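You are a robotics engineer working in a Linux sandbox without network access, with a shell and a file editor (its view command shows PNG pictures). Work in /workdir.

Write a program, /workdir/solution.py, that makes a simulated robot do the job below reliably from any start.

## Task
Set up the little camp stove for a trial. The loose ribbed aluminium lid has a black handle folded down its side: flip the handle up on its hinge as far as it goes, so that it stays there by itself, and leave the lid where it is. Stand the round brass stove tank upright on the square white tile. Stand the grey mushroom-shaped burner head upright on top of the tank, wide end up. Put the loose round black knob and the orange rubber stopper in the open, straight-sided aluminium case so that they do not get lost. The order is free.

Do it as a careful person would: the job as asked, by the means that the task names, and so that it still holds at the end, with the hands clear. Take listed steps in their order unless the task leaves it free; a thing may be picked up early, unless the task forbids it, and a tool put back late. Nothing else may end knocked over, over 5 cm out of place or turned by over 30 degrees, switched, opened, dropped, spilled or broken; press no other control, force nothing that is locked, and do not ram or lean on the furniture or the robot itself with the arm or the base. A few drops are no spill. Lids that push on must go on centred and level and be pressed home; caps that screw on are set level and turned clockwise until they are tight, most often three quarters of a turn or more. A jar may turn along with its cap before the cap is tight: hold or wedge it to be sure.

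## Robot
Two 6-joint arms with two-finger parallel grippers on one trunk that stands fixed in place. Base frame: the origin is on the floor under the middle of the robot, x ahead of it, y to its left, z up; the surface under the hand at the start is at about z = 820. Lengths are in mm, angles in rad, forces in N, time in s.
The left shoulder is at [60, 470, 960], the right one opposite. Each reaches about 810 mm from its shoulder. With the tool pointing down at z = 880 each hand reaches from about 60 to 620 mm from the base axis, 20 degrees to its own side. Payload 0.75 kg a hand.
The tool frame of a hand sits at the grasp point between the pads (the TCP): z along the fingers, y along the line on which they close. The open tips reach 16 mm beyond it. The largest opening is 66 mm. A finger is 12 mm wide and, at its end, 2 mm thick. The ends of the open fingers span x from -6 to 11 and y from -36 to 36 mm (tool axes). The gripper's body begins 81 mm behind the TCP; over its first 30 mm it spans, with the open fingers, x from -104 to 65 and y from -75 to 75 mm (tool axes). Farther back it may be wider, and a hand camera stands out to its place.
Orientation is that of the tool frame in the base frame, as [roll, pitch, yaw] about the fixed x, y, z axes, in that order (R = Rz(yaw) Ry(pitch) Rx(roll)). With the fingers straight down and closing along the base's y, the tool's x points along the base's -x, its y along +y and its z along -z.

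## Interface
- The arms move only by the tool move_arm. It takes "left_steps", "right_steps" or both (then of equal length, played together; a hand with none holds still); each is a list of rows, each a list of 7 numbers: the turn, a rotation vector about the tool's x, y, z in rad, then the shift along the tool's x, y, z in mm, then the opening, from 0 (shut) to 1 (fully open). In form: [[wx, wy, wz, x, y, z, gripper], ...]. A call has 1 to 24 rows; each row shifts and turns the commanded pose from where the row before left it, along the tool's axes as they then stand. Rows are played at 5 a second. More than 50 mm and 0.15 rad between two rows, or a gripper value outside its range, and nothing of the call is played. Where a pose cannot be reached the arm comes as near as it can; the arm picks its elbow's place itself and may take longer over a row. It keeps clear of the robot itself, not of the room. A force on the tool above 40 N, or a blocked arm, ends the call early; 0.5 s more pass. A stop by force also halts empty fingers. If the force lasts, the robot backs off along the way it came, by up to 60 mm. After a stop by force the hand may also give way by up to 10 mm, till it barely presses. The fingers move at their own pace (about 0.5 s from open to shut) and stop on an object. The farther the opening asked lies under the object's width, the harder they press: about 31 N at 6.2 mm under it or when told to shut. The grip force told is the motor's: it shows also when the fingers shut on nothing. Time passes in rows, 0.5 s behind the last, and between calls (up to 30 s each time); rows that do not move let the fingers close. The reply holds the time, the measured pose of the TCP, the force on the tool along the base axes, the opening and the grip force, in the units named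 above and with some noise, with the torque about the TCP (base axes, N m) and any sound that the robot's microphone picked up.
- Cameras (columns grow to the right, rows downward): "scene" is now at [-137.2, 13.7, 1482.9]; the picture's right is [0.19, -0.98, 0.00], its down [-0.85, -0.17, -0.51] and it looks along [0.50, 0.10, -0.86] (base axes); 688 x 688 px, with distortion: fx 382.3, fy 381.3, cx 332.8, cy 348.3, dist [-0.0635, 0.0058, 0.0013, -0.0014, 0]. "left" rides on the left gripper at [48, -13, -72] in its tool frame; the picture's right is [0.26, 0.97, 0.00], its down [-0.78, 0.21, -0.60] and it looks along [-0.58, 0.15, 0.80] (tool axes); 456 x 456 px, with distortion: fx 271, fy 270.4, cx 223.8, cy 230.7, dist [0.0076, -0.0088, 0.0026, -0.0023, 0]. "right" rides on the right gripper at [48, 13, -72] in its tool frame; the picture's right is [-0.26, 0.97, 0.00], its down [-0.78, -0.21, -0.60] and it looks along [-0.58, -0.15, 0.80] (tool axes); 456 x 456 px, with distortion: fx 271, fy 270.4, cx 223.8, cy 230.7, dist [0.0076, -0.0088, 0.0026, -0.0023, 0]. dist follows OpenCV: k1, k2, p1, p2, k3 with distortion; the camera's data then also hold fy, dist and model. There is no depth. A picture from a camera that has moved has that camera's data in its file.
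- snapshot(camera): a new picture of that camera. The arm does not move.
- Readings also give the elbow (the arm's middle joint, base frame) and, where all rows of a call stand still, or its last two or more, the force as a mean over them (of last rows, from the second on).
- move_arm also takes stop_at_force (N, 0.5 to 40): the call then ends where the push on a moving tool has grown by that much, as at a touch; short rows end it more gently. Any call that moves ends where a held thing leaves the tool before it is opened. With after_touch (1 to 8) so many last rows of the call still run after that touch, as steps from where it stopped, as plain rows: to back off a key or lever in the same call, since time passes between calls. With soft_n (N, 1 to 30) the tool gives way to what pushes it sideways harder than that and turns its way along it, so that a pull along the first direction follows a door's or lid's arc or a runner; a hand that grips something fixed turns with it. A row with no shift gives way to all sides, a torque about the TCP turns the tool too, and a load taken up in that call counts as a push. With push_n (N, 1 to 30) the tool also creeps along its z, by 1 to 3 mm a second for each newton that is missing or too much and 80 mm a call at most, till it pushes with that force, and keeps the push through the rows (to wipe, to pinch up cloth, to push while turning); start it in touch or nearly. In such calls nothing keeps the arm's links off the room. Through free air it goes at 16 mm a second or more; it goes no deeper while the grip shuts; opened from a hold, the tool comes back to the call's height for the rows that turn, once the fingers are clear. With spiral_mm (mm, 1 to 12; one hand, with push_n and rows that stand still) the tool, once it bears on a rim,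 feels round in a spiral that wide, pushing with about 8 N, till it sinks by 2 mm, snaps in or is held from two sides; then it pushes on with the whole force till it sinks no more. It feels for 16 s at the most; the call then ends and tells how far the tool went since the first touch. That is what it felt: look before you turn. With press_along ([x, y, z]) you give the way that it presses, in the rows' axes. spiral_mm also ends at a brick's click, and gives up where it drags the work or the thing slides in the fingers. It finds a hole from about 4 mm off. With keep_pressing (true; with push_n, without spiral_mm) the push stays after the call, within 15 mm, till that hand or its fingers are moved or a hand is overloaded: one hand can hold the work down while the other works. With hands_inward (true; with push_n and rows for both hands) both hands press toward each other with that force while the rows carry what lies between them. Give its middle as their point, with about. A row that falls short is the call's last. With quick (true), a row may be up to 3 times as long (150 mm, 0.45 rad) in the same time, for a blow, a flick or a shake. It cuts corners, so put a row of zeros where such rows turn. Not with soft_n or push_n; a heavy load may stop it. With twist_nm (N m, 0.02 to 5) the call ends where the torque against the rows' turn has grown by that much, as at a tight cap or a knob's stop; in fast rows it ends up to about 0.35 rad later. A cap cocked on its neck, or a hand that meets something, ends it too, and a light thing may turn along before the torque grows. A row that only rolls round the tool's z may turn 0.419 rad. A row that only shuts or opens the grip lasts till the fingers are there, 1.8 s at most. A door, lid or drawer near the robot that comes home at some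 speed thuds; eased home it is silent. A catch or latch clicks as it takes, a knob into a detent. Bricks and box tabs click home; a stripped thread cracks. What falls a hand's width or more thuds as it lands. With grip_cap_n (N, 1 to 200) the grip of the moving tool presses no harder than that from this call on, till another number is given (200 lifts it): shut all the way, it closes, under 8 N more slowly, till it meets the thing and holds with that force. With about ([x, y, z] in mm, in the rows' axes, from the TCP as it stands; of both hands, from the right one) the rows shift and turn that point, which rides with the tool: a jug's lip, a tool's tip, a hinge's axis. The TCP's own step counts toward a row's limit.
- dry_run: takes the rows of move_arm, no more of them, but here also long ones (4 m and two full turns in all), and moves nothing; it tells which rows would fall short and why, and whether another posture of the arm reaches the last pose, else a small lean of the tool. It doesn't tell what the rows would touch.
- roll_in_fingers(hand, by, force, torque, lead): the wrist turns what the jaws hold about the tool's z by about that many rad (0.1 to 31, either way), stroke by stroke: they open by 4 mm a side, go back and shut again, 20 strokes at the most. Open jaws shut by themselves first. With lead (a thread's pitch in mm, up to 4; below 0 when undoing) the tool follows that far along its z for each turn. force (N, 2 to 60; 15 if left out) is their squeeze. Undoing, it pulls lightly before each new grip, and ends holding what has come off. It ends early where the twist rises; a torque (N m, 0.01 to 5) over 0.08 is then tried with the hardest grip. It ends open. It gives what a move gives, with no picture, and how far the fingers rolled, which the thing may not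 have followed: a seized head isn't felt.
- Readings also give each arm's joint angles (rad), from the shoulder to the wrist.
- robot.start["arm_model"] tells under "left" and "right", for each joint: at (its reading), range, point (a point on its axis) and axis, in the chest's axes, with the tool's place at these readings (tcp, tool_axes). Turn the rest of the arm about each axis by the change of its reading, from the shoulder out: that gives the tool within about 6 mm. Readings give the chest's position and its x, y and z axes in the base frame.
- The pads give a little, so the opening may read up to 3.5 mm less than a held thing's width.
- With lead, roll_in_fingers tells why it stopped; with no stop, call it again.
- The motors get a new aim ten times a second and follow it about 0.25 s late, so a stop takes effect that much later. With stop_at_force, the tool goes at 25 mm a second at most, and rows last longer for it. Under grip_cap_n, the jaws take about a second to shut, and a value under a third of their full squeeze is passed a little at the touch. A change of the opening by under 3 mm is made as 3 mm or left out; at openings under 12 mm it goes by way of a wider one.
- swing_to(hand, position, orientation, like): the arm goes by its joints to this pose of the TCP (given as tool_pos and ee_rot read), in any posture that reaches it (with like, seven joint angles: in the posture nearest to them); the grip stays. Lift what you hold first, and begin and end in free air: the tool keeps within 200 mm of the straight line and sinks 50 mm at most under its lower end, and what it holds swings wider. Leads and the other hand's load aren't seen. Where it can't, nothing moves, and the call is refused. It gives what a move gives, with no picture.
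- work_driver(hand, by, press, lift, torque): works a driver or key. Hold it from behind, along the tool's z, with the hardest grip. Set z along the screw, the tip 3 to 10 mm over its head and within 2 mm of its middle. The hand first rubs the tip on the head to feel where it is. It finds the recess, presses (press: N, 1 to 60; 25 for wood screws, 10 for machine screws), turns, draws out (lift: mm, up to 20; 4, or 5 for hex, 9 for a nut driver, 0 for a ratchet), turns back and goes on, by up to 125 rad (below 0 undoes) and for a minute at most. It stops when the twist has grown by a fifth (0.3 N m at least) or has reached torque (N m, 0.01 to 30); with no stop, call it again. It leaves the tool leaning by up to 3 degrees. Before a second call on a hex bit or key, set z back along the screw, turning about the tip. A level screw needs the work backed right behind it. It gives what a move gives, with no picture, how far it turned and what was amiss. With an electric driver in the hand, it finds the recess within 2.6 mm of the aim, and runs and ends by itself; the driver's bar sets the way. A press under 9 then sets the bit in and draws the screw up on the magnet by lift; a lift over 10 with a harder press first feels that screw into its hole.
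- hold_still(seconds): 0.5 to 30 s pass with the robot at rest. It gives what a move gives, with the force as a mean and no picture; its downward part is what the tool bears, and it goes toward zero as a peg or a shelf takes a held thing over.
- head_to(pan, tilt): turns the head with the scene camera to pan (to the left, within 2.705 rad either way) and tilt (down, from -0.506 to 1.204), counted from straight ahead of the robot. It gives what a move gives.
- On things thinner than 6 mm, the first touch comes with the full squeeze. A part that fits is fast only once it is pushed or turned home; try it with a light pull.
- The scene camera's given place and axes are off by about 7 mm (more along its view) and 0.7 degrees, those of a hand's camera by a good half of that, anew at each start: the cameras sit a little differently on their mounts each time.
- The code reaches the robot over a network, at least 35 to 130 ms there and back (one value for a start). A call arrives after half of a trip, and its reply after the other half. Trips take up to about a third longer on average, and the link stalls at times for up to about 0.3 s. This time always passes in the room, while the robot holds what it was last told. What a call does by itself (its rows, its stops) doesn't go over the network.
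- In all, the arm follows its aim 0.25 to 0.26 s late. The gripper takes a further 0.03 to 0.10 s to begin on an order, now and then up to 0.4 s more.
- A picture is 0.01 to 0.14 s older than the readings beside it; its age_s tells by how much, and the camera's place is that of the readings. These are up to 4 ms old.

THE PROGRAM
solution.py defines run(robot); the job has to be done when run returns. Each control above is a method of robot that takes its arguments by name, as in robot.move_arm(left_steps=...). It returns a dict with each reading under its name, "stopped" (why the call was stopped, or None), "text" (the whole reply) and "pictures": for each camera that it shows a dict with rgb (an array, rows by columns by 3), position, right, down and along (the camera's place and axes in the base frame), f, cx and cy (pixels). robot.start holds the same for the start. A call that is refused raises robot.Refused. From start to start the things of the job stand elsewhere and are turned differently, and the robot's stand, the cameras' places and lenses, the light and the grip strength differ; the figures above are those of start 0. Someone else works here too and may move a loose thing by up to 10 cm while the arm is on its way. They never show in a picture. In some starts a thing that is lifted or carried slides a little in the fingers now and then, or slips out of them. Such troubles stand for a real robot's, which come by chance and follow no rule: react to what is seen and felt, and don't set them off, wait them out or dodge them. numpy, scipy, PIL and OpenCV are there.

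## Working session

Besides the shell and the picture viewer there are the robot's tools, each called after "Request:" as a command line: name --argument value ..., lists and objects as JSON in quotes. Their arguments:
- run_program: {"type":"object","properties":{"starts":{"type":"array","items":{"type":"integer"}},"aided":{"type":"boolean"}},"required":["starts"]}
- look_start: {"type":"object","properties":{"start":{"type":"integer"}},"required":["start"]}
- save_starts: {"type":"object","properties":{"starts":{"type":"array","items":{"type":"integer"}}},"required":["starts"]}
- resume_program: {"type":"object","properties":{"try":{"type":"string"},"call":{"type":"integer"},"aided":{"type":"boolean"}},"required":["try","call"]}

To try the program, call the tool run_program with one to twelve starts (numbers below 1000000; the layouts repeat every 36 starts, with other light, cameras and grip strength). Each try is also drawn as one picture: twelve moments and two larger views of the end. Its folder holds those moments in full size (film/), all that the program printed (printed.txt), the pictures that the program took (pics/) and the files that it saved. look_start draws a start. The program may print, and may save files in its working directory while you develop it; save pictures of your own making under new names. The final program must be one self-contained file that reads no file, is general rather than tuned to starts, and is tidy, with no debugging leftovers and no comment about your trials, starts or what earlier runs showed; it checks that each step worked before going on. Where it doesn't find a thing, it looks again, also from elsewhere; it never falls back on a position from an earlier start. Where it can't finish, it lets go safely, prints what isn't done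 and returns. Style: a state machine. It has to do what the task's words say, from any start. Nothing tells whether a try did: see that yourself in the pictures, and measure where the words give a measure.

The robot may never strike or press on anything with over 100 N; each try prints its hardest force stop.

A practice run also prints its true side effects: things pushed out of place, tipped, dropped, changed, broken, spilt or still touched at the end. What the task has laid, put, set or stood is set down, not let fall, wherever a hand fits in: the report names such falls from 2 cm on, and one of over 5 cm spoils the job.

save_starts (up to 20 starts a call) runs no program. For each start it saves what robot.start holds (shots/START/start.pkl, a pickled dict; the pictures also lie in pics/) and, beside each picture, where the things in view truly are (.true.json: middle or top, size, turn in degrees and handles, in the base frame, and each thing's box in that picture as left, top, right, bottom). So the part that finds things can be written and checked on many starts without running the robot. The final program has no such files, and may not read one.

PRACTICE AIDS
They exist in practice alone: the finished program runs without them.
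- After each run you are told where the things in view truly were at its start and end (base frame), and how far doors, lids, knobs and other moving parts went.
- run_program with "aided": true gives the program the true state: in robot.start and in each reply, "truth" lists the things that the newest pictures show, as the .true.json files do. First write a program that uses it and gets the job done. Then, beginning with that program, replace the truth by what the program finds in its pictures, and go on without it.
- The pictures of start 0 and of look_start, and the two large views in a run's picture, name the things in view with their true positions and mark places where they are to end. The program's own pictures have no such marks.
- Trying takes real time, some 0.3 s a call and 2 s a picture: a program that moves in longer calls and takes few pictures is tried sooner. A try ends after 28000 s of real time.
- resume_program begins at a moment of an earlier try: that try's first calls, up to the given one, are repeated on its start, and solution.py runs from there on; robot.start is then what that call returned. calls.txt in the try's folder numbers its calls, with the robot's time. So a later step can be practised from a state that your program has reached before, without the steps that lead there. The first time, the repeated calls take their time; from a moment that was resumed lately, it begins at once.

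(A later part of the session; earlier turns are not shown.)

```bash
cd /workdir && cat src/c_arm.py src/d_world.py
```

```text
# ---------------------------------------------------------------- arms

class Trouble(Exception):
    """A step did not work; the job goes on from a fresh look."""


def lofted(step, across, *sections):
    """Points over the sides of a solid, from its sections (z, x0, x1, y0, y1) in falling z."""
    sections = np.array(sections, float)
    z = np.linspace(sections[0, 0], sections[-1, 0], 2 + int(np.ptp(sections[:, 0]) / step))
    x0, x1, y0, y1 = (np.interp(-z, -sections[:, 0], column) for column in sections.T[1:])
    square = grid(*[np.linspace(0, 1, across)] * 2)
    u, v = square[(abs(square - 0.5) > 0.49).any(1)].T[:, :, None]
    return np.stack([x0 + u * (x1 - x0), y0 + v * (y1 - y0), z + 0 * u], -1).reshape(-1, 3)


def paired(points, gap):
    """The points of one finger, measured from its pad, for both fingers."""
    one = points + [0, gap / 2, 0]
    return [one, one * [1, -1, 1]]


TIP = np.array([3.0, 0.0, 16.4])
WIDEST = 66.0
WEDGE = (16.4, -1.8, 7.9, 0, 2.3), (-35, -20.5, 18.3, 5, 24), (-57, -28.5, 18, 7, 25)
KNUCKLE = (-35, 0, 18.3, 5, 24), (-42, 0, 24, 6, 25), (-54, 0, 25, 7, 25), (-66, -20, 20, 7, 25)
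FINGER = [np.r_[lofted(3.5, 2, *WEDGE), lofted(12, 3, *WEDGE)], lofted(4, 2, *KNUCKLE)]
FINGER_EDGES = [np.linspace((8.4, 3.37, 13.84), (15.57, 18.48, -21.41), 24),
                np.linspace((-2.76, 0.18, 13.79), (-21.07, 5.25, -36.71), 24),
                np.linspace((5.95, -0.09, 16.38), (0.14, -0.09, 16.43), 6)]
PALM = np.r_[lofted(30, 9, (-81, -25, 25, -75, 75), (-111, -25, 25, -75, 75)),
             lofted(35, 4, (-100, -104, -58, -24, 24), (-135, -104, -58, -24, 24)),
             lofted(40, 3, (-115, -40, 40, -40, 40), (-235, -35, 35, -35, 35))]
CAMERA_BOX = lofted(25, 5, (-68, 43, 67, -12, 12), (-92, 43, 67, -12, 12))


class Arm:
    """An arm with its hand and camera. Its error is what the readings miss: six joint offsets, a
    shift of the base, and a last nudge of the hand that changes with posture and load."""
    REACH = 584.0  # from the shoulder to the wrist
    WRIST = 200.0  # from the wrist to the grasp point
    ROLL = 2.6

    def __init__(self, robot, side):
        self.robot, self.side = robot, side
        model, chest = robot.start["arm_model"][side], np.array(robot.start["chest position"])
        self.joints = [i for i, axis in enumerate(model["axis"]) if any(axis)]
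        self.zero = np.array(model["at"])[self.joints]
        self.axes = unit(np.array(model["axis"])[self.joints])
        self.points = np.array(model["point"])[self.joints] + chest
        self.tool = Pose(model["tcp"] + chest, squared_up(np.array(model["tool_axes"]).T))
        self.shoulder = self.points[1]
        self.error, self.trail = np.zeros(15), np.zeros(6)
        self.opening, self.held = WIDEST, None
        self.read(robot.start)
        self.q_seen = self.q
        told = Picture(robot.start["pictures"][side]).told
        self.mount = self.told_mount = self.chain(self.q)[0].inverse() @ told
        self.mount_cov = None

    def read(self, reply):
        axes = Rotation.from_euler("xyz", reply[f"{self.side}_ee_rot"]).as_matrix()
        angles = np.array(reply[f"{self.side}_joint angles"])[self.joints]
        self.q = self.solve(Pose(reply[f"{self.side}_tool_pos"], axes), angles, np.zeros(15))
        self.gap = reply[f"{self.side}_finger_gap"]

    def chain(self, q):
        """The tool's pose at joint angles q, how each joint nudges it, and the joints' places."""
        link, axes, points = Pose(np.zeros(3)), [], []
        for axis, point, R in zip(self.axes, self.points, turn(self.axes * (q - self.zero)[:, None])):
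            axes.append(link.R @ axis)
            points.append(link.out(point))
            link = link @ Pose(point - R @ point, R)
        tool = link @ self.tool
        return tool, np.c_[np.cross(axes, tool.p - points), axes].T, np.array(points)

    def hand_at(self, q, error):
        """The hand's true pose, and how each part of the error nudges it."""
        tool, jacobian, _ = self.chain(q + error[:6])
        return tool.shifted(error[6:9]).nudged(error[9:]), np.c_[jacobian, np.eye(6, 3), np.eye(6)]

    @property
    def hand(self):
        return self.hand_at(self.q, self.error)[0]

    def solve(self, goal, q, error):
        scale = np.repeat([1.0, self.WRIST], 3)
        for _ in range(30):
            hand, jacobian = self.hand_at(q, error)
            miss = scale * np.r_[goal.p - hand.p, turn_of(goal.R @ hand.R.T)]
            if norm(miss) < 0.02:
                break
            rows = scale[:, None] * jacobian[:, :6]
            step = np.linalg.solve(rows.T @ rows + 10 * np.eye(6), rows.T @ miss)
            q = q + step * min(1, 0.4 / abs(step).max())
        return q

    def stretch(self, places, axes):
        return norm(places - self.WRIST * axes[..., 2] - self.shoulder)

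    def radial(self, places):
        return bearing(places - self.shoulder)

    def reachable(self, pose):
        """The pose, drawn level towards the shoulder as far as the reach demands."""
        wrist = pose.p - self.WRIST * pose.R[:, 2] - self.shoulder
        level = np.sqrt(max(self.REACH ** 2 - wrist[2] ** 2, 0))
        return pose.shifted(-unit(wrist * [1, 1, 0]) * over(norm(wrist[:2]), level))

    def cloud(self, gap):
        """Points over the hand, in its own frame."""
        camera = CAMERA_BOX + [0, self.told_mount.p[1], 0]
        return np.concatenate([*paired(np.concatenate(FINGER), gap), PALM, camera])

    def balls(self):
        """Balls that cover the arm and the hand: middles and radii."""
        shoulder, elbow, wrist = self.chain(self.q + self.error[:6])[2][[1, 2, 4]]
        links = np.r_[np.linspace(shoulder, elbow, 12), np.linspace(elbow, wrist, 12)]
        hand = self.hand.out(self.cloud(self.gap)[::3])
        sizes = np.where(self.hand.into(hand)[:, 2] < -60, 20, 6)
        return np.r_[links, hand], np.r_[np.full(len(links), 45), sizes]

    # ---- motion

    def line(self, start, goal, pace):
        """Poses along a straight way, eased at both ends, at most pace mm apart."""
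        ends = np.array([np.r_[pose.p, hand_angles(pose.R)] for pose in (start, goal)])
        ends[:, 3] = wrapped(ends[:, 3] - self.radial(ends[:, :3]))
        span = ends[1] - ends[0]
        turning = norm(span[3:]) + abs(np.diff(self.radial(ends[:, :3]))[0])
        count = int(1.5 * max(norm(span[:3]) / pace, turning / 0.11)) + 1
        t = np.linspace(0, 1, count + 1)[1:, None]
        way = ends[0] + t * t * (3 - 2 * t) * span
        axes = hand_axes(way[:, 3] + self.radial(way[:, :3]), way[:, 4], way[:, 5])
        return [self.reachable(Pose(place, R)) for place, R in zip(way[:, :3], axes)]

    def play(self, steps, **options):
        rows = [[float(v) for v in (*turn_of(step.R), *step.p, self.opening / WIDEST)] for step in steps]
        for first in range(0, len(rows), 24):
            reply = self.robot.move_arm(**{f"{self.side}_steps": rows[first:first + 24]}, **options)
            self.read(reply)
            if reply["stopped"]:
                self.trail = np.zeros(6)
                raise Trouble(f"the {self.side} arm stopped: {reply['stopped']}")
            if self.held and not self.grips(self.held):
                raise Trouble(f"the {self.held.name} has slipped from the fingers")

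    def grips(self, thing):
        return thing.hold.width - 7 < self.gap < thing.hold.width + 3

    def friction(self, pose):
        """How far each joint trails its command; the shoulder does so more the farther it reaches."""
        out = norm((pose.p - self.WRIST * pose.R[:, 2] - self.shoulder)[:2])
        return np.array([1.5, 3 + out / 30, 5, 1.8, 2.5, 1.3]) / 1000

    def follow(self, path, **options):
        """Takes the true hand along a path; each joint's command leads by what it trails."""
        before, q, trail = self.q, self.q, self.trail
        commands = [self.chain(q + trail)[0]]
        for pose in path:
            step, most = self.solve(pose, q, self.error) - q, self.friction(pose)
            q, trail = q + step, np.clip(trail + step * most / 0.0012, -most, most)
            commands.append(self.chain(q + trail)[0])
        self.play([a.inverse() @ b for a, b in zip(commands, commands[1:] + commands[-1:])], **options)
        trail = np.clip(q + trail - self.q, -most, most)
        moving = (self.q - before) * np.sign(trail) > 0.001
        self.trail = np.where(moving, np.sign(trail) * most, trail)

    def go(self, goal, pace=30, within=4.0, tries=3):
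        """Goes straight to a pose and corrects what friction leaves. Returns the last miss."""
        goal = self.reachable(goal)
        for _ in range(tries):
            self.follow(self.line(self.hand, goal, pace))
            miss = norm(goal.p - self.hand.p)
            if miss < within:
                break
        return miss

    def open_to(self, opening):
        self.opening = min(opening, WIDEST)
        self.play([Pose(np.zeros(3))] * 3)

    # ---- what the hand's camera shows of the hand itself

    def finger_edges(self, eye):
        points, normals = [], []
        for line in FINGER_EDGES:
            for edge, inside in zip(paired(line, self.gap), paired(np.array([-5, 8, -30]), self.gap)):
                normal = unit(np.cross(edge[-1] - edge[0], eye - edge))
                points.append(edge)
                normals.append(normal * np.sign(((edge - inside) * normal).sum(1))[:, None])
        return np.concatenate(points), np.concatenate(normals)

    def find_mount(self, picture):
        """Fits the camera's place on the hand to the edges of the empty fingers."""
        picture.pose = self.mount
        points, normals = self.finger_edges(self.mount.p)
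        if self.mount_cov is None:
            shifts = grid(*[np.linspace(-15, 15, 27)] * 3)
            scores = sum(picture.darker_inside(points - shifts[:, None], normals, apart) for apart in (1.5, 3))
            self.mount = self.mount.shifted(shifts[(scores.mean(1) - 0.0002 * norm(shifts) ** 2).argmax()])
            self.mount_cov = np.diag([2.5] * 3 + [0.004] * 3) ** 2

        def measure(change, spread):
            picture.pose = self.mount.nudged(change)
            edges = picture.edges(points, normals, spread)
            return [(-nudge_rows(points, edges.gains, picture.pose.p), edges)]

        change, self.mount_cov = refine(self.mount_cov, measure, (2.5, 1.5, 1, 1))
        self.mount = self.mount.nudged(change)

    def mask_fingers(self, picture):
        for part in FINGER:
            for finger in paired(part, self.gap):
                picture.mask_hull(self.mount.into(finger))

    def find_grip(self, picture):
        """Fits the held thing's pose in the hand; seeks it wider if it has slid. Tells success."""
        thing, picture.pose = self.held, self.mount
        grip, support = picture.fit(thing, thing.grip, [2, 1, 2, 0.02, 0.06, 0.02])
        if support < 0.6:
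            points, normals, _ = picture.outline(thing, thing.grip)

            def cost(slides):
                axes = turn(slides[:, 3:] * [0, 1, 0])
                moved = carried(points - thing.grip.p, thing.grip.p + slides[:, :3], axes)
                return -picture.edge_score(picture.project(moved), normals)

            slide = minimise(cost, [-15, -1, -6, -0.5], [15, 1, 22, 0.5])[1]
            slid = thing.grip.nudged(np.r_[slide[:3], 0, slide[3], 0])
            grip, support = max((grip, support), picture.fit(thing, slid, [4, 1, 4, 0.03, 0.15, 0.03]),
                                key=lambda fit: fit[1])
        if support > 0.45:
            thing.grip = grip
        return support > 0.45


# ---------------------------------------------------------------- the world

Fit = namedtuple("Fit", "change cov support")


class World:
    """What is known of the things, the arms and the scene camera, as one Kalman filter."""
    SCENE_SPREAD = np.r_[7, 7, 7, np.radians([0.8] * 3)]
    ARM_SPREAD = np.r_[np.radians([1.0, 1.3, 0.8, 2.5, 2.5, 2.8]), 3, 3, 3]
    NUDGE_SPREAD = np.r_[1.2, 1.2, 1.2, np.radians([0.3] * 3)]
    BENCH = np.array([[170, -420], [620, 520]])
    SUPPORT = 0.42  # the share of an outline that must lie on edges for a thing to count as seen

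    def __init__(self, robot):
        self.robot, self.things = robot, make_things()
        self.arms = {side: Arm(robot, side) for side in ("left", "right")}
        self.scene_error = np.zeros(6)
        arm = np.r_[self.ARM_SPREAD, self.NUDGE_SPREAD]
        spreads = {"scene": self.SCENE_SPREAD, "left": arm, "right": arm,
                   **{name: np.ones(6) for name in self.things}}
        ends = np.cumsum([len(spread) for spread in spreads.values()])
        self.slots = {name: slice(end - len(spreads[name]), end) for name, end in zip(spreads, ends)}
        self.cov = np.diag(np.concatenate(list(spreads.values())) ** 2)
        self.seen = []

    @property
    def resting(self):
        return [thing for thing in self.things.values() if thing.pose and not thing.holder]

    def put(self, thing, pose, spread):
        """Starts anew on a thing that rests at about this pose."""
        slot = self.slots[thing.name]
        self.cov[slot] = self.cov[:, slot] = 0
        self.cov[slot, slot] = np.diag([spread, spread, 0.1, 0.002, 0.002, 0.15]) ** 2
        thing.pose = pose

    def loosen(self, thing, by):
        """Allows for a thing's having been nudged."""
        slot = self.slots[thing.name]
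        self.cov[slot, slot] += np.diag([by, by, 0, 0, 0, by / 50]) ** 2

    def drift(self, arm):
        """The hand's last nudge fades as the posture changes."""
        keep = 0.95 * np.exp(-norm(arm.q - arm.q_seen) / 0.5)
        slot = slice(self.slots[arm.side].stop - 6, self.slots[arm.side].stop)
        self.cov[slot] *= keep
        self.cov[:, slot] *= keep
        self.cov[slot, slot] += (1 - keep ** 2) * np.diag(self.NUDGE_SPREAD ** 2)
        arm.error[9:] *= keep
        arm.q_seen = arm.q

    def aim(self, camera, picture, change):
        """Sets the picture's pose for a change of the state. Returns the point about which the
        camera is nudged, and how the state nudges it."""
        slot, jacobian = self.slots[camera], np.zeros((6, len(self.cov)))
        if camera == "scene":
            picture.pose, jacobian[:, slot] = picture.told.nudged(self.scene_error + change[slot]), np.eye(6)
            return picture.pose.p, jacobian
        arm = self.arms[camera]
        hand, jacobian[:, slot] = arm.hand_at(arm.q, arm.error + change[slot])
        picture.pose = hand @ arm.mount
        return hand.p, jacobian

    def rough_change(self, camera, picture, things):
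        """While a hand's error is little known: the change that lays all things on their images."""
        change = np.zeros(len(self.cov))
        pivot, jacobian = self.aim(camera, picture, change)
        cov = jacobian @ self.cov @ jacobian.T
        if camera == "scene" or not things or np.trace(cov[3:, 3:]) < 0.018 ** 2:
            return change
        root = np.linalg.cholesky(cov + np.diag([25, 25, 0, 0, 0, 0]))
        models = []
        for thing in things:
            points, normals, _ = picture.outline(thing, thing.pose, spacing=9)
            likeness = cv2.GaussianBlur(picture.likeness(thing), (0, 0), 4)
            models.append((thing.pose.out(thing.shape.core[::2]), likeness, points, normals))

        def cost(samples):
            nudges = samples @ root.T
            back, total = turn(-nudges[:, 3:]), 0.01 * (samples ** 2).sum(1)
            places = pivot - (back @ (pivot + nudges[:, :3])[..., None])[..., 0]
            for core, likeness, points, normals in models:
                total -= 0.5 * likeness[picture.index(picture.project(carried(core, places, back)))].mean(1)
                if len(points):
                    total -= picture.edge_score(picture.project(carried(points, places, back)), normals)
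            return total

        sample = minimise(cost, [-3] * 6, [3] * 6, count=800, rounds=14)[1]
        return self.cov @ jacobian.T @ np.linalg.solve(cov, root @ sample)

    def fit(self, camera, picture, things, start=None):
        solids, support = [thing for thing in self.things.values() if thing.pose], {}

        def measure(change, spread):
            pivot, jacobian = self.aim(camera, picture, change)
            for thing in things:
                slot = self.slots[thing.name]
                pose = thing.pose.nudged(change[slot])
                points, normals, _ = picture.outline(thing, pose, solids)
                support[thing] = 0.0
                if len(points) > 8:
                    edges = picture.edges(points, normals, spread, thing.shape.rough)
                    rows = -nudge_rows(points, edges.gains, pivot) @ jacobian
                    rows[:, slot] = nudge_rows(points, edges.gains, pose.p)
                    support[thing] = edges.matched.mean()
                    yield rows, edges

        spreads = (2, 1.3, 1, 1) if camera == "scene" else (4, 3, 2, 1.3, 1, 1)
        return Fit(*refine(self.cov, measure, spreads, start), support)

    def accept(self, camera, picture, fit):
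        self.cov = (fit.cov + fit.cov.T) / 2
        self.scene_error += fit.change[self.slots["scene"]]
        for side, arm in self.arms.items():
            arm.error += fit.change[self.slots[side]]
        for thing in self.resting:
            thing.pose = thing.pose.nudged(fit.change[self.slots[thing.name]])
        for thing in fit.support:
            thing.missing = thing.dropped = False
            self.seen.append(thing)
        self.prepare(camera, picture)

    def prepare(self, camera, picture):
        self.aim(camera, picture, np.zeros(len(self.cov)))
        for arm in self.arms.values():
            if arm.held:
                arm.held.pose = arm.hand @ arm.held.grip

    def floors(self, thing, places):
        """Sorts places by what the thing could rest on there: pairs of height and places."""
        free = np.ones(len(places), bool)
        for other in self.resting:
            if other is thing or other.missing or thing.pose and other.rests_on(thing):
                continue
            apart = norm(places - other.pose.p[:2])
            if other.seat and other.upright and thing.hold:
                yield other.floor, places[apart < other.seat.radius]
            free &= apart > 0.7 * (other.shape.radius + (thing.shape.radius if other.shape.height > 10 else 0))
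        yield TABLE, places[free]

    def seek(self, camera, picture, thing):
        """Looks for a thing that is not where it was thought to be."""
        step = 3.0 if camera == "scene" else 1.5
        places = grid(*(np.arange(low, high, step) for low, high in self.BENCH.T))
        if thing.pose and not thing.dropped:
            places = places[norm(places - thing.pose.p[:2]) < 130]
        stances = [(yaw, 0.0) for yaw in thing.yaws]
        for tilt in thing.toppled if thing.pose else ():
            stances += [(yaw, tilt) for yaw in np.arange(1 if tilt == np.pi else 24) * np.pi / 12]
        found = sorted((match for floor, some in self.floors(thing, places)
                        for match in picture.search(thing, some, floor, stances)), key=lambda match: -match[0])
        before, cov, trials = thing.pose, self.cov.copy(), []
        riders = [other for other in self.resting if before and other.rests_on(thing)]
        for score, pose in found[:5]:
            if score > max(0.2, 0.6 * found[0][0]):
                self.put(thing, Pose(pose.p, before.R) if before and thing.name == "lid" else pose, 20)
                fit = self.fit(camera, picture, [thing])
                trials.append((fit.support[thing] + 0.3 * score, thing.pose, fit))
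        merit, pose, fit = max(trials, key=lambda trial: trial[0], default=(0, None, None))
        if merit < 0.7:
            thing.pose, self.cov = before, cov
            return self.prepare(camera, picture)
        thing.pose = pose
        self.accept(camera, picture, fit)
        for rider in riders:
            self.put(rider, rider.pose.shifted(thing.pose.p - before.p), 3)

    def look(self, camera, data=None):
        """Takes in a picture. Afterwards, seen lists the things that it showed."""
        picture = Picture(data or self.robot.snapshot(camera=camera)["pictures"][camera])
        self.seen, arm = [], self.arms.get(camera)
        if arm:
            arm.q = arm.solve(picture.told @ arm.told_mount.inverse(), arm.q, np.zeros(15))
            self.drift(arm)
            if arm.gap > 30 and arm.gap > arm.opening - 1:
                arm.find_mount(picture)
            arm.mask_fingers(picture)
            if arm.held and arm.find_grip(picture):
                self.seen.append(arm.held)
        self.prepare(camera, picture)
        for other in self.arms.values():
            if other is not arm:
                picture.mask_balls(*other.balls())
        for thing in self.resting:
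            self.loosen(thing, 0.2)
        solids = [thing for thing in self.things.values() if thing.pose]
        shares = {thing: picture.outline(thing, thing.pose, solids)[2] for thing in self.resting}
        things = [thing for thing, share in shares.items() if share > 0.2 and not thing.dropped]
        start = self.rough_change(camera, picture, things)
        fit = self.fit(camera, picture, things, start)
        while things and min(fit.support.values()) < self.SUPPORT:
            things.remove(min(things, key=fit.support.get))
            fit = self.fit(camera, picture, things, start if things else None)
        self.accept(camera, picture, fit)
        for thing, share in shares.items():
            thing.missing |= share > 0.45 and thing not in things
        for thing in self.things.values():
            if thing.missing and not thing.holder:
                self.seek(camera, picture, thing)
        return picture

    def find_strap(self, picture, yaw_range, opened_range=(0.0, Lid.STOP + 0.05)):
        """Fits the lid's turn and the strap's angle. Tells whether the strap showed clearly."""
        lid = self.things["lid"]
        shape, eye = lid.shape, picture.pose.p

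        def cost(samples):
            yaws = turn(samples[:, :1] * UP) @ lid.pose.R
            axes = yaws @ turn(samples[:, 1:] * [0, 1, 0])
            points = carried(shape.strap, lid.pose.p + yaws @ shape.hinge(0).p, axes)
            normals = np.cross(shape.tangents @ axes.swapaxes(1, 2), eye - points)
            normals *= np.sign((normals * (shape.outwards @ axes.swapaxes(1, 2))).sum(2))[..., None]
            hidden = shape.hides(lid.pose.into(points.reshape(-1, 3)), lid.pose.into(eye))
            shown = picture.shows(points) & ~hidden.reshape(len(samples), -1)
            return -(picture.darker_inside(points, normals, 1.5) * shown).sum(1) / (shown.sum(1) + 15)

        least, (yaw, opened) = minimise(cost, [-yaw_range, opened_range[0]], [yaw_range, opened_range[1]],
                                        count=150 + int(150 * yaw_range), rounds=7)
        if least < -0.3:
            lid.pose, shape.opened = lid.pose.nudged([0, 0, 0, 0, 0, yaw]), opened
        return least < -0.3
```

```bash
cd /workdir && cat src/e_plans.py src/f_job.py
```

```text
# ---------------------------------------------------------------- plans

Move = namedtuple("Move", "cost arm angles goal up")
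Stroke = namedtuple("Stroke", "cost arm angles swing")
View = namedtuple("View", "cost arm pose")


def grasp_poses(thing, yaw, lean):
    """The hand's places and axes for taking a thing with these angles."""
    axes = hand_axes(yaw, lean)
    pad = thing.pose.out(UP * (thing.hold.height - thing.shape.height / 2))
    pad[2] = max(pad[2], thing.base + thing.hold.depth + 6)
    return pad - axes @ (TIP - UP * thing.hold.depth), axes


def place_poses(move, thing, grip, settings):
    """The hand's places and axes for setting a thing down on the move's goal, or on the bench.
    Settings are rows of x, y, drop, the hand's roll, and two angles by which the thing tilts."""
    x, y, drop, roll, lean, side = settings.T
    up = DOWN @ grip.R @ move.up
    level = turn(unit(np.cross(up, UP)) * np.arccos(np.clip(up[2], -1, 1))) @ DOWN
    seat = np.r_[move.goal.pose.p[:2], move.goal.floor] if move.goal else UP * TABLE
    middles = seat + np.stack([x, y, drop], -1)
    axes = hand_axes(move.arm.radial(middles) + roll, lean, side) @ DOWN @ level
    middles[..., 2] += thing.shape.middle_height(np.arccos(np.clip((axes @ grip.R)[..., 2, 2], -1, 1)))
    return middles - axes @ grip.p, axes


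def pinch_pose(lid, yaw, lean):
    """The hand's pose with its fingertips astride the strap's hook; the angles are the lid's."""
    shape, axes = lid.shape, lid.pose.R @ turn([0, lean, 0]) @ hand_axes(yaw)
    depth = min(3.3 + 10 * shape.opened, 6)
    return Pose(lid.pose.out(shape.hinge(shape.opened).out(shape.HOOK)) - axes @ (TIP - UP * depth), axes)


def swung(lid, pose, swing, count):
    """The poses that a hand goes through as it turns about the strap's hinge."""
    grip = (lid.pose @ lid.shape.hinge(0)).inverse() @ pose
    return [lid.pose @ lid.shape.hinge(angle) @ grip for angle in np.linspace(0, swing, count)]


def crowding(room, wanted=12.0):
    return 10 * (over(wanted, room) / wanted) ** 2 + 8 * over(2.5, room)


def cheapest(plans):
    return min((plan for plan in plans if plan.cost < Planner.LIMIT), key=lambda plan: plan.cost, default=None)


class Planner:
    """Chooses arms, angles and ways by the cost of reach and of crowding."""
    LEANS = (-0.8, -0.3, -0.15, 0.0, 0.15, 0.3, 0.45, 0.6, 0.8)
    RELAY = 9.0  # the cost of setting a thing down on the bench and taking it anew
    STACK = 22.0  # the cost of putting the stopper on the knob rather than beside it
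    LIMIT = 110.0
    RELEASE = 4.0  # how far the fingers open in the case

    def __init__(self, world):
        self.world, self.things = world, world.things
        self.front = np.inf  # the bench is known to reach this near

    def other(self, arm):
        return next(other for other in self.world.arms.values() if other is not arm)

    def room(self, points, ignore=()):
        """For each set of points, how near it comes to the resting things."""
        room, low, high = np.full(len(points), 60.0), points.min(0), points.max(0)
        for thing in self.world.resting:
            near = thing.distance(np.clip(thing.pose.p, low, high)) < 60
            if thing not in ignore and near.any():
                room = np.minimum(room, thing.distance(points[:, near]).min(1))
        return room

    def strain(self, arm, places, axes, points):
        """The cost of reaching far, of a bent or twisted wrist, of grazing the bench, and of
        nearing what may lie behind the job."""
        stretch, radial = arm.stretch(places, axes), arm.radial(places)
        roll, tilt = abs(wrapped(hand_yaw(axes) - radial)), np.arccos(np.clip(-axes[:, 2, 2], -1, 1))
        inwards = -np.sin(tilt) * np.cos(bearing(axes[..., 2]) - radial)
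        behind = max(thing.pose.p[0] for thing in self.world.resting) + 60
        return (over(stretch, 545) ** 2 / 250 + 4 * over(stretch, arm.REACH - 5)
                + 0.3 * roll ** 2 + 12 * tilt ** 2 + 200 * over(tilt, 0.88)
                + 150 * over(inwards, 0.35) + 60 * over(roll + tilt, arm.ROLL + 0.3)
                + 8 * over(TABLE + 3, points[..., 2].min(1)) + over(points[..., 0].max(1), behind) / 10)

    def trouble_at(self, arm, poses, cloud, ignore=(), wanted=12.0):
        """The cost of the worst of some poses."""
        places, axes = np.array([pose.p for pose in poses]), np.array([pose.R for pose in poses])
        points = carried(cloud, places, axes)
        return (self.strain(arm, places, axes, points) + crowding(self.room(points, ignore), wanted)).max()

    def in_case(self, thing):
        case = self.things["case"]
        return bool(thing and thing.pose and case.pose and (thing is case or thing.inside(case)))

    @staticmethod
    def opening(thing):
        return min(thing.hold.width + 20, WIDEST)

    def grasps(self, arm, thing):
        """For each lean the best way to take the thing: (cost, yaw, lean)."""
        yaws = arm.radial(thing.pose.p) + np.linspace(-arm.ROLL, arm.ROLL, 41)
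        if thing.lying:
            yaws = bearing(thing.pose.R[:, 2]) + np.array([0, np.pi])
        cloud, case = arm.cloud(self.opening(thing)), self.things["case"]
        under = [other for other in self.world.resting if thing.rests_on(other)]
        for lean in self.LEANS:
            places, axes = grasp_poses(thing, yaws, lean)
            points = carried(cloud, places, axes)
            room = self.room(points, [thing, self.things["tile"], *under])
            if self.in_case(thing):
                room = np.minimum(room, self.room_in_case(points))
            costs = self.strain(arm, places, axes, points) + crowding(room)
            for best in np.argsort(costs)[:2 if thing.lying else 1]:
                yield costs[best], yaws[best], lean

    def room_in_case(self, points):
        """For each set of points, how near it comes to the case's wall."""
        case = self.things["case"]
        radius, above = norm(points[..., :2] - case.pose.p[:2]), points[..., 2] - case.top
        wall = np.where(above < 0, BORE - radius, np.hypot(over(BORE, radius), above))
        return np.where(radius > case.shape.radius + 25, 25, wall).min(1)

    def place(self, move, thing, grip, gap):
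        """The best way to set a held thing down: (cost, settings for place_poses)."""
        arm, goal, case, tile = move.arm, move.goal, self.things["case"], self.things["tile"]
        cloud = arm.cloud(gap + (self.RELEASE if self.in_case(goal) else 12))
        first = not any(self.in_case(other) for other in self.world.resting if other not in (case, thing))

        def cost(settings):
            places, axes = place_poses(move, thing, grip, settings)
            points, skin = carried(cloud, places, axes), carried(grip.out(thing.shape.skin), places, axes)
            middles, total = places + axes @ grip.p, self.strain(arm, places, axes, points)
            if self.in_case(goal):
                both = np.concatenate([points, skin], 1)
                wall, fall = self.room_in_case(both), middles[:, 2] - goal.floor - thing.shape.height / 2
                return (total + crowding(wall + 1, 8) + 15 * over(1.0, wall)
                        + crowding(self.room(both, [thing, goal, case]) + 1, 6)
                        + fall / 3 + 3 * over(fall, 14.5) + 15 * norm(settings[:, 4:]) ** 2
                        + first * over(20, norm(settings[:, :2])) / 3)
            total += crowding(self.room(points, [thing, goal, tile]))
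            if goal:
                return total + crowding(self.room(skin, [thing, goal, tile]), 6)
            taker = arm if thing.fallen else self.other(arm)
            facing = ((axes @ grip.R)[:, :2, 2] * unit(taker.shoulder[:2] - middles[:, :2])).sum(1)
            return (total + crowding(self.room(skin, [thing]), 50) - 8 * thing.fallen * facing
                    + over(taker.stretch(middles, DOWN), 535) ** 2 / 400)

        if self.in_case(goal):
            high = np.array([35, 35, 20, arm.ROLL, 0.4, 0.4] if goal is case else [2, 2, 3, arm.ROLL, 0.3, 0.3])
            return minimise(cost, -high * [1, 1, 0, 1, 1, 1], high, count=120, rounds=14)
        x, y = ((0, 0), (0, 0)) if goal else ((self.front, self.front + 140), (-140, 140))
        return minimise(cost, [x[0], y[0], 0, -arm.ROLL, 0, 0], [x[1], y[1], 0, arm.ROLL, 0, 0],
                        count=30 if goal else 100, rounds=4)

    def options(self, thing, goal, grip):
        """Where a thing so gripped may go next: (goal, its own direction that is to point up,
        the cost of what then remains to be done)."""
        if thing.fallen:
            flank = unit(np.cross(UP, grip.R[1]))
            if thing.lying:
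                yield None, UP, self.RELAY
            yield None, flank if flank @ grip.R[2] < 0 else -flank, 5 * self.RELAY
            return
        knob, up = self.things["knob"], thing.pose.R[2]
        if goal:
            yield goal, up, 0.0
        if self.in_case(goal) and self.in_case(knob) and knob is not thing and not knob.lying:
            yield knob, up, self.STACK
        yield None, up, self.RELAY

    def move(self, thing, goal):
        """The best arm and grasp for bringing a thing to its goal, or a step nearer to it."""
        best = Move(self.LIMIT, None, None, None, None)
        for arm in self.world.arms.values():
            grasps = sorted(self.grasps(arm, thing))
            for cost, *angles in grasps if thing.fallen else grasps[:2]:
                grip = Pose(*grasp_poses(thing, *angles)).inverse() @ thing.pose
                for to, up, later in self.options(thing, goal, grip):
                    move = Move(cost + later, arm, angles, to, up)
                    if goal and not (to or thing.fallen) and move.cost < best.cost:
                        move = move._replace(cost=move.cost + self.second_leg(self.other(arm), thing, goal))
                    if move.cost < best.cost:
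                        move = move._replace(cost=move.cost + self.place(move, thing, grip, thing.hold.width)[0])
                        best = min(best, move, key=lambda move: move.cost)
        return best if best.arm else None

    def second_leg(self, arm, thing, goal):
        """What it costs the other arm to set the thing on its goal."""
        yaw = bearing(thing.pose.R[:, 2])
        grip = Pose(*grasp_poses(thing, yaw, 0.15)).inverse() @ thing.pose
        return self.place(Move(0, arm, None, goal, thing.pose.R[2]), thing, grip, thing.hold.width)[0]

    def stroke(self):
        """The best way to swing the strap on; the last stroke goes a little beyond its stop."""
        lid = self.things["lid"]
        rest, strokes = Lid.STOP + 0.07 - lid.shape.opened, []
        for arm in self.world.arms.values():
            for yaw, lean in grid([0, np.pi], [-0.05] if lid.shape.opened < 0.3 else np.arange(-3, 3) / 10):
                swing, start = min(rest, 0.68 - lean), pinch_pose(lid, yaw, lean)
                strap = start.into((lid.pose @ lid.shape.hinge(lid.shape.opened)).out(lid.shape.strap))
                cloud = np.r_[arm.cloud(26), strap[strap[:, 2] < 22]]
                cost = self.trouble_at(arm, swung(lid, start, swing, 4), cloud, [lid])
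                strokes.append(Stroke(cost + 12 * (swing < rest) + 5 * (yaw == 0), arm, (yaw, lean), swing))
        return cheapest(strokes)

    def view(self, point, distance, slant, yaws=np.arange(12) * np.pi / 6):
        """The best way to look at a point from so far, and slanting so much from straight above."""
        views = []
        for arm in self.world.arms.values():
            for yaw, lean in grid(yaws, np.clip(slant - np.array([0.65, 0.45, 0.25]), -0.15, 0.5)):
                axes, sight = hand_axes(yaw, lean), hand_axes(yaw, slant)[:, 2]
                pose = Pose(point - distance * sight - axes @ arm.mount.p, axes)
                views.append(View(self.trouble_at(arm, [pose], arm.cloud(WIDEST), wanted=30), arm, pose))
        return cheapest(views)

    def way(self, arm, goal):
        """Corners of the lowest clear way from the hand to a pose: up, across and down."""
        cloud, margin = arm.cloud(WIDEST)[::2], 25
        if arm.held:
            cloud, margin = np.r_[cloud, arm.held.grip.out(arm.held.shape.skin)], 15
        start = arm.hand
        for height in [*np.arange(min(start.p[2], goal.p[2]), TABLE + 220, 10), TABLE + 220]:
            ends = [arm.reachable(end.shifted(UP * over(height, end.p[2]))) for end in (start, goal)]
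            points = np.array([pose.out(cloud) for pose in (ends[0], *arm.line(*ends, 20))])
            if min(self.room(points).min(), points[..., 2].min() - TABLE) > margin:
                break
        return [*ends, goal]


# ---------------------------------------------------------------- the job

class Job:
    """The state machine: each state does one step, checks it, and returns the next state."""
    MOST_TROUBLES = 16
    MOST_TRIES = 7  # at any one thing

    def __init__(self, robot):
        self.robot, self.world = robot, World(robot)
        self.things, self.planner = self.world.things, Planner(self.world)
        self.arm = self.thing = self.plan = self.settings = None
        self.troubles = self.setbacks = 0
        self.tries, self.searches = Counter(), Counter()
        self.handle_open = False

    def run(self):
        state = self.begin
        while state and self.troubles < 2 * self.MOST_TROUBLES:
            try:
                state = state()
            except (Trouble, self.robot.Refused) as trouble:
                print(f"{state.__name__}: {trouble}")
                self.troubles += 1
                state = self.recover
        for name in self.undone():
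            print(f"not done: the {name} is not seen in its place ({GOALS[name]})")
        if not self.handle_open:
            print("not done: the lid's handle is not seen at its stop")

    # ---- helpers

    def look(self, *needed):
        """Looks with the working hand, which must see these things."""
        picture = self.world.look(self.arm.side)
        for thing in needed:
            if thing not in self.world.seen:
                raise Trouble(f"the {thing.name} is not seen")
        return picture

    def travel(self, arm, goal, within=4.0):
        pace = 18 if arm.held else 32
        *corners, goal = self.planner.way(arm, goal)
        for corner in corners:
            if norm(corner.p - arm.hand.p) > 5 and norm(corner.p - goal.p) > 5:
                arm.go(corner, pace, within=8, tries=2)
        arm.go(goal, pace, within)

    def back_off(self, first, then):
        """Draws the hand back along its fingers, slowly at first."""
        back = -self.arm.hand.R[:, 2]
        self.arm.go(self.arm.hand.shifted(back * first), 8, tries=1)
        self.arm.go(self.arm.hand.shifted(back * then), 20, tries=1)

    def park(self, arm):
        place = np.array([240, np.sign(arm.shoulder[1]) * 430, TABLE + 240])
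        if norm(arm.hand.p - place) > 60:
            arm.opening = WIDEST
            self.travel(arm, Pose(place, hand_axes(arm.radial(place))), within=20)

    def take_view(self, view):
        if self.arm and self.arm is not view.arm:
            self.park(self.arm)
        self.arm, view.arm.opening = view.arm, WIDEST
        self.travel(view.arm, view.pose, within=8)
        return self.look()

    def home_in(self, target, back, within, look):
        """Brings the hand to target() shifted by back, looking anew till it is there."""
        for _ in range(4):
            before = self.arm.reachable(target().shifted(back))
            if self.arm.go(before, 10, within) > 8:
                raise Trouble("the hand is held up")
            look()
            after = self.arm.reachable(target().shifted(back))
            if norm(after.p - before.p) > 15:
                raise Trouble("something has moved")
            miss = after.p - self.arm.hand.p
            if norm(np.cross(miss, unit(back))) < 1.5 * within and norm(miss) < 4:
                return

    def placed(self, name):
        thing, goal = self.things[name], self.things[GOALS[name]]
        if thing.missing or thing.holder or not goal.pose:
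            return False
        if goal.name == "case":
            return thing.inside(goal)
        return thing.upright and thing.rests_on(goal) and thing.apart(goal) < {"tank": 12, "head": 4}[name]

    def undone(self):
        return [name for name in GOALS if not self.placed(name)]

    def grasp_pose(self):
        return Pose(*grasp_poses(self.thing, *self.plan.angles))

    def place_pose(self):
        return Pose(*place_poses(self.plan, self.thing, self.thing.grip, self.settings))

    def pinch_pose(self):
        return pinch_pose(self.thing, *self.plan.angles)

    # ---- states: looking and choosing

    def begin(self):
        for camera in ("scene", "left", "right"):
            self.world.look(camera, self.robot.start["pictures"][camera])
        return self.survey

    def survey(self):
        for arm in self.world.arms.values():
            self.park(arm)
        picture, lid = self.world.look("scene"), self.things["lid"]
        if lid in self.world.seen and not self.handle_open:
            self.world.find_strap(picture, np.pi)
        if self.planner.front == np.inf and self.world.resting:
            self.planner.front = min(thing.pose.p[0] for thing in self.world.resting)
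        return self.choose

    def choose(self):
        if self.troubles >= self.MOST_TROUBLES:
            return None
        for self.thing in self.things.values():
            if self.thing.missing and self.searches[self.thing] < 2:
                return self.search
        undone = self.undone()
        moves = [(name, GOALS[name]) for name in undone if GOALS[name] not in undone]
        if "tank" in undone and not self.things["tank"].missing and not self.tries["clear"]:
            moves.append(("head", None))
        for name, goal in moves:
            self.thing, goal = self.things[name], self.things.get(goal)
            if self.thing.missing or goal and goal.missing or self.tries[name] >= self.MOST_TRIES:
                continue
            self.plan = self.planner.move(self.thing, goal)
            if self.plan:
                self.tries[name if goal else "clear"] += 1
                return self.approach
        self.thing = self.things["lid"]
        if self.handle_open or self.thing.missing or self.tries["lid"] >= self.MOST_TRIES:
            return None
        return self.view_handle

    def search(self):
        """Looks for a missing thing with the hands: where it was, in the case, and all over."""
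        thing = self.thing
        self.searches[thing] += 1
        points = [other.pose.p for other in (thing, self.things["case"]) if other.pose]
        for number, point in enumerate([*points, *grid([330, 480], [300, 100, -100, -280], [TABLE])]):
            view = self.planner.view(np.r_[point[:2], TABLE], 260, 0.1 if number < len(points) else 0.45)
            if view:
                self.take_view(view)
            if not thing.missing:
                self.searches[thing] = 0
                self.troubles += 0.25
                break
            thing.dropped = True
        return self.survey

    # ---- states: moving a thing

    def approach(self):
        arm, thing, planned = self.plan.arm, self.thing, self.grasp_pose()
        self.arm, arm.opening, self.setbacks = arm, Planner.opening(thing), 0
        back = -planned.R[:, 2]
        clear = (thing.top - planned.out(TIP)[2]) / back[2]
        self.travel(arm, planned.shifted(back * (clear + 75)))
        self.look(thing)
        if norm(self.grasp_pose().p - planned.p) > 15:
            raise Trouble(f"the {thing.name} has moved")
        if thing.lying:
            self.plan.angles[0] += wrapped(2 * (bearing(thing.pose.R[:, 2]) - self.plan.angles[0])) / 2
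        self.home_in(self.grasp_pose, back * (clear + 30), 2.5, lambda: self.look(thing))
        within = 0.7 if arm.opening < thing.hold.width + 10 else 1.3
        self.home_in(self.grasp_pose, back * min(clear + 6, 34), within, lambda: self.look(thing))
        return self.grasp

    def grasp(self):
        arm, thing = self.arm, self.thing
        if arm.go(self.grasp_pose(), 8, within=1.3, tries=4) > 4.5:
            raise Trouble(f"the fingers do not get round the {thing.name}")
        arm.open_to(0)
        if not arm.grips(thing):
            raise Trouble(f"the fingers have not closed on the {thing.name}")
        thing.grip = arm.hand.inverse() @ thing.pose
        thing.grip.p[1] = 0
        arm.held, thing.holder = thing, arm
        arm.go(arm.hand.shifted(UP * 15), 8)
        self.look(thing)
        return self.carry

    def carry(self):
        arm, thing, goal = self.arm, self.thing, self.plan.goal
        self.settings = self.planner.place(self.plan, thing, thing.grip, arm.gap)[1]
        planned = self.place_pose()
        back = -planned.R[:, 2] * 90 if self.planner.in_case(goal) else UP * 30
        self.travel(arm, planned.shifted(back))
        self.look_at_load()
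        if norm(self.place_pose().p - planned.p) > 15:
            raise Trouble("something has moved")
        return self.set_down

    def look_at_load(self):
        """Sees the held thing and its goal; on the way to the bench it can do without."""
        goal = self.things["case"] if self.planner.in_case(self.plan.goal) else self.plan.goal
        self.look(*(self.thing, goal) if goal else ())

    def set_down(self):
        arm, thing, goal = self.arm, self.thing, self.plan.goal
        if self.planner.in_case(goal):
            self.settings = self.planner.place(self.plan, thing, thing.grip, arm.gap)[1]
            for height in (65, 30, 12):
                self.home_in(self.place_pose, -self.place_pose().R[:, 2] * height, 1.0 + height / 60, self.look_at_load)
            miss = arm.go(self.place_pose(), 5, within=1.2)
        else:
            self.home_in(self.place_pose, UP * 8, 0.7 if goal and goal.name == "tank" else 2.0, self.look_at_load)
            miss = arm.go(self.place_pose().shifted(-UP), 5, within=1.5)
        if miss > 6:
            raise Trouble(f"the {thing.name} does not come down to its place")
        return self.release

    def release(self):
        arm, thing, goal = self.arm, self.thing, self.plan.goal
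        thing.pose, gap = arm.hand @ thing.grip, arm.gap
        arm.held = thing.holder = None
        self.world.put(thing, thing.settled(goal.floor if goal else TABLE), 4)
        thing.missing = True
        if self.planner.in_case(goal):
            self.world.loosen(self.things["case"], 2)
            self.open_in_case(gap)
        else:
            arm.open_to(gap + 14)
        self.back_off(30, 55)
        arm.open_to(WIDEST)
        self.look()
        return self.survey

    def open_in_case(self, gap):
        """Opens as far as the case's wall allows, a little higher up if the fingers bear on it."""
        arm = self.arm
        for _ in range(4):
            arm.open_to(gap + Planner.RELEASE)
            free = arm.gap > arm.opening - 1
            if not free:
                arm.open_to(0)
            arm.go(arm.hand.shifted(-arm.hand.R[:, 2] * (7 if free else 4)), 5, within=2, tries=2)
            if free:
                break
        arm.open_to(gap + Planner.RELEASE + 3.5)

    # ---- states: the handle

    def view_handle(self):
        """Measures the strap's angle from the side."""
        lid, shape = self.thing, self.thing.shape
        middle = (lid.pose @ shape.hinge(shape.opened)).out(shape.HOOK * 0.6)
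        view = self.planner.view(middle, 175, 0.85, bearing(lid.pose.R[:, 1]) + grid([0, np.pi], [-0.3, 0, 0.3]).sum(1))
        self.tries["lid"] += 1
        if not (view and self.world.find_strap(self.take_view(view), 0.4) and lid in self.world.seen):
            raise Trouble("the handle is not seen")
        self.handle_open = shape.opened > Lid.STOP - 0.06
        self.plan = None if self.handle_open else self.planner.stroke()
        return self.pinch if self.plan else self.survey

    def look_at_strap(self):
        opened = self.thing.shape.opened
        self.world.find_strap(self.look(self.thing), 0.15, (opened, opened))

    def pinch(self):
        if self.arm is not self.plan.arm:
            self.park(self.arm)
        arm, back = self.plan.arm, -self.pinch_pose().R[:, 2]
        self.arm, arm.opening = arm, 40
        self.travel(arm, self.pinch_pose().shifted(back * 60))
        self.look_at_strap()
        arm.opening = 24
        self.home_in(self.pinch_pose, back * 16, 1.3, self.look_at_strap)
        if arm.go(self.pinch_pose(), 6, within=1.5) > 5:
            raise Trouble("the fingers do not get round the handle")
        arm.open_to(0)
        if not 1 < arm.gap < 14:
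            raise Trouble("the fingers have not closed on the handle")
        return self.swing

    def swing(self):
        arm, lid = self.arm, self.thing
        path = swung(lid, arm.hand, self.plan.swing, 2 + int(self.plan.swing / 0.05))
        self.world.loosen(lid, 5)
        arm.follow(path[1:])
        lid.shape.opened = min(lid.shape.opened + self.plan.swing, Lid.STOP)
        arm.open_to(24)
        self.back_off(20, 25)
        return self.view_handle

    # ---- state: after any trouble

    def recover(self):
        """With a thing still in the hand, tries again, then sets it down on the bench instead.
        Else lets go, draws the hand back and starts from a fresh look."""
        arm = self.arm
        if not arm:
            return self.survey
        arm.read(self.robot.hold_still(seconds=0.5))
        thing, self.setbacks = arm.held, self.setbacks + 1
        if thing and arm.grips(thing):
            if self.setbacks > 4:
                return self.lower
            self.back_off(10, 50 if arm.hand.p[2] < TABLE + 110 else 0)
            self.look()
            self.world.look("scene")
            if self.setbacks > 2 or self.plan.goal and self.plan.goal.missing:
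                self.plan = self.plan._replace(goal=None)
            return self.carry
        if thing:
            arm.held = thing.holder = None
            thing.missing = thing.dropped = True
        if arm.gap > max(arm.opening, 0) + 1:
            arm.open_to(arm.gap + 6)
        if arm.hand.p[2] < TABLE + 130:
            self.back_off(25, 45)
        return self.survey

    def lower(self):
        """The last resort: lowers the held thing till it touches, to let it go there."""
        arm, thing = self.arm, self.thing
        thing.pose = arm.hand @ thing.grip
        self.plan = self.plan._replace(goal=None)
        try:
            arm.follow(arm.line(arm.hand, arm.hand.shifted(UP * (TABLE - thing.base)), 6), stop_at_force=20)
        except Trouble as trouble:
            print(f"lower: {trouble}")
        return self.release


def run(robot):
    Job(robot).run()
```

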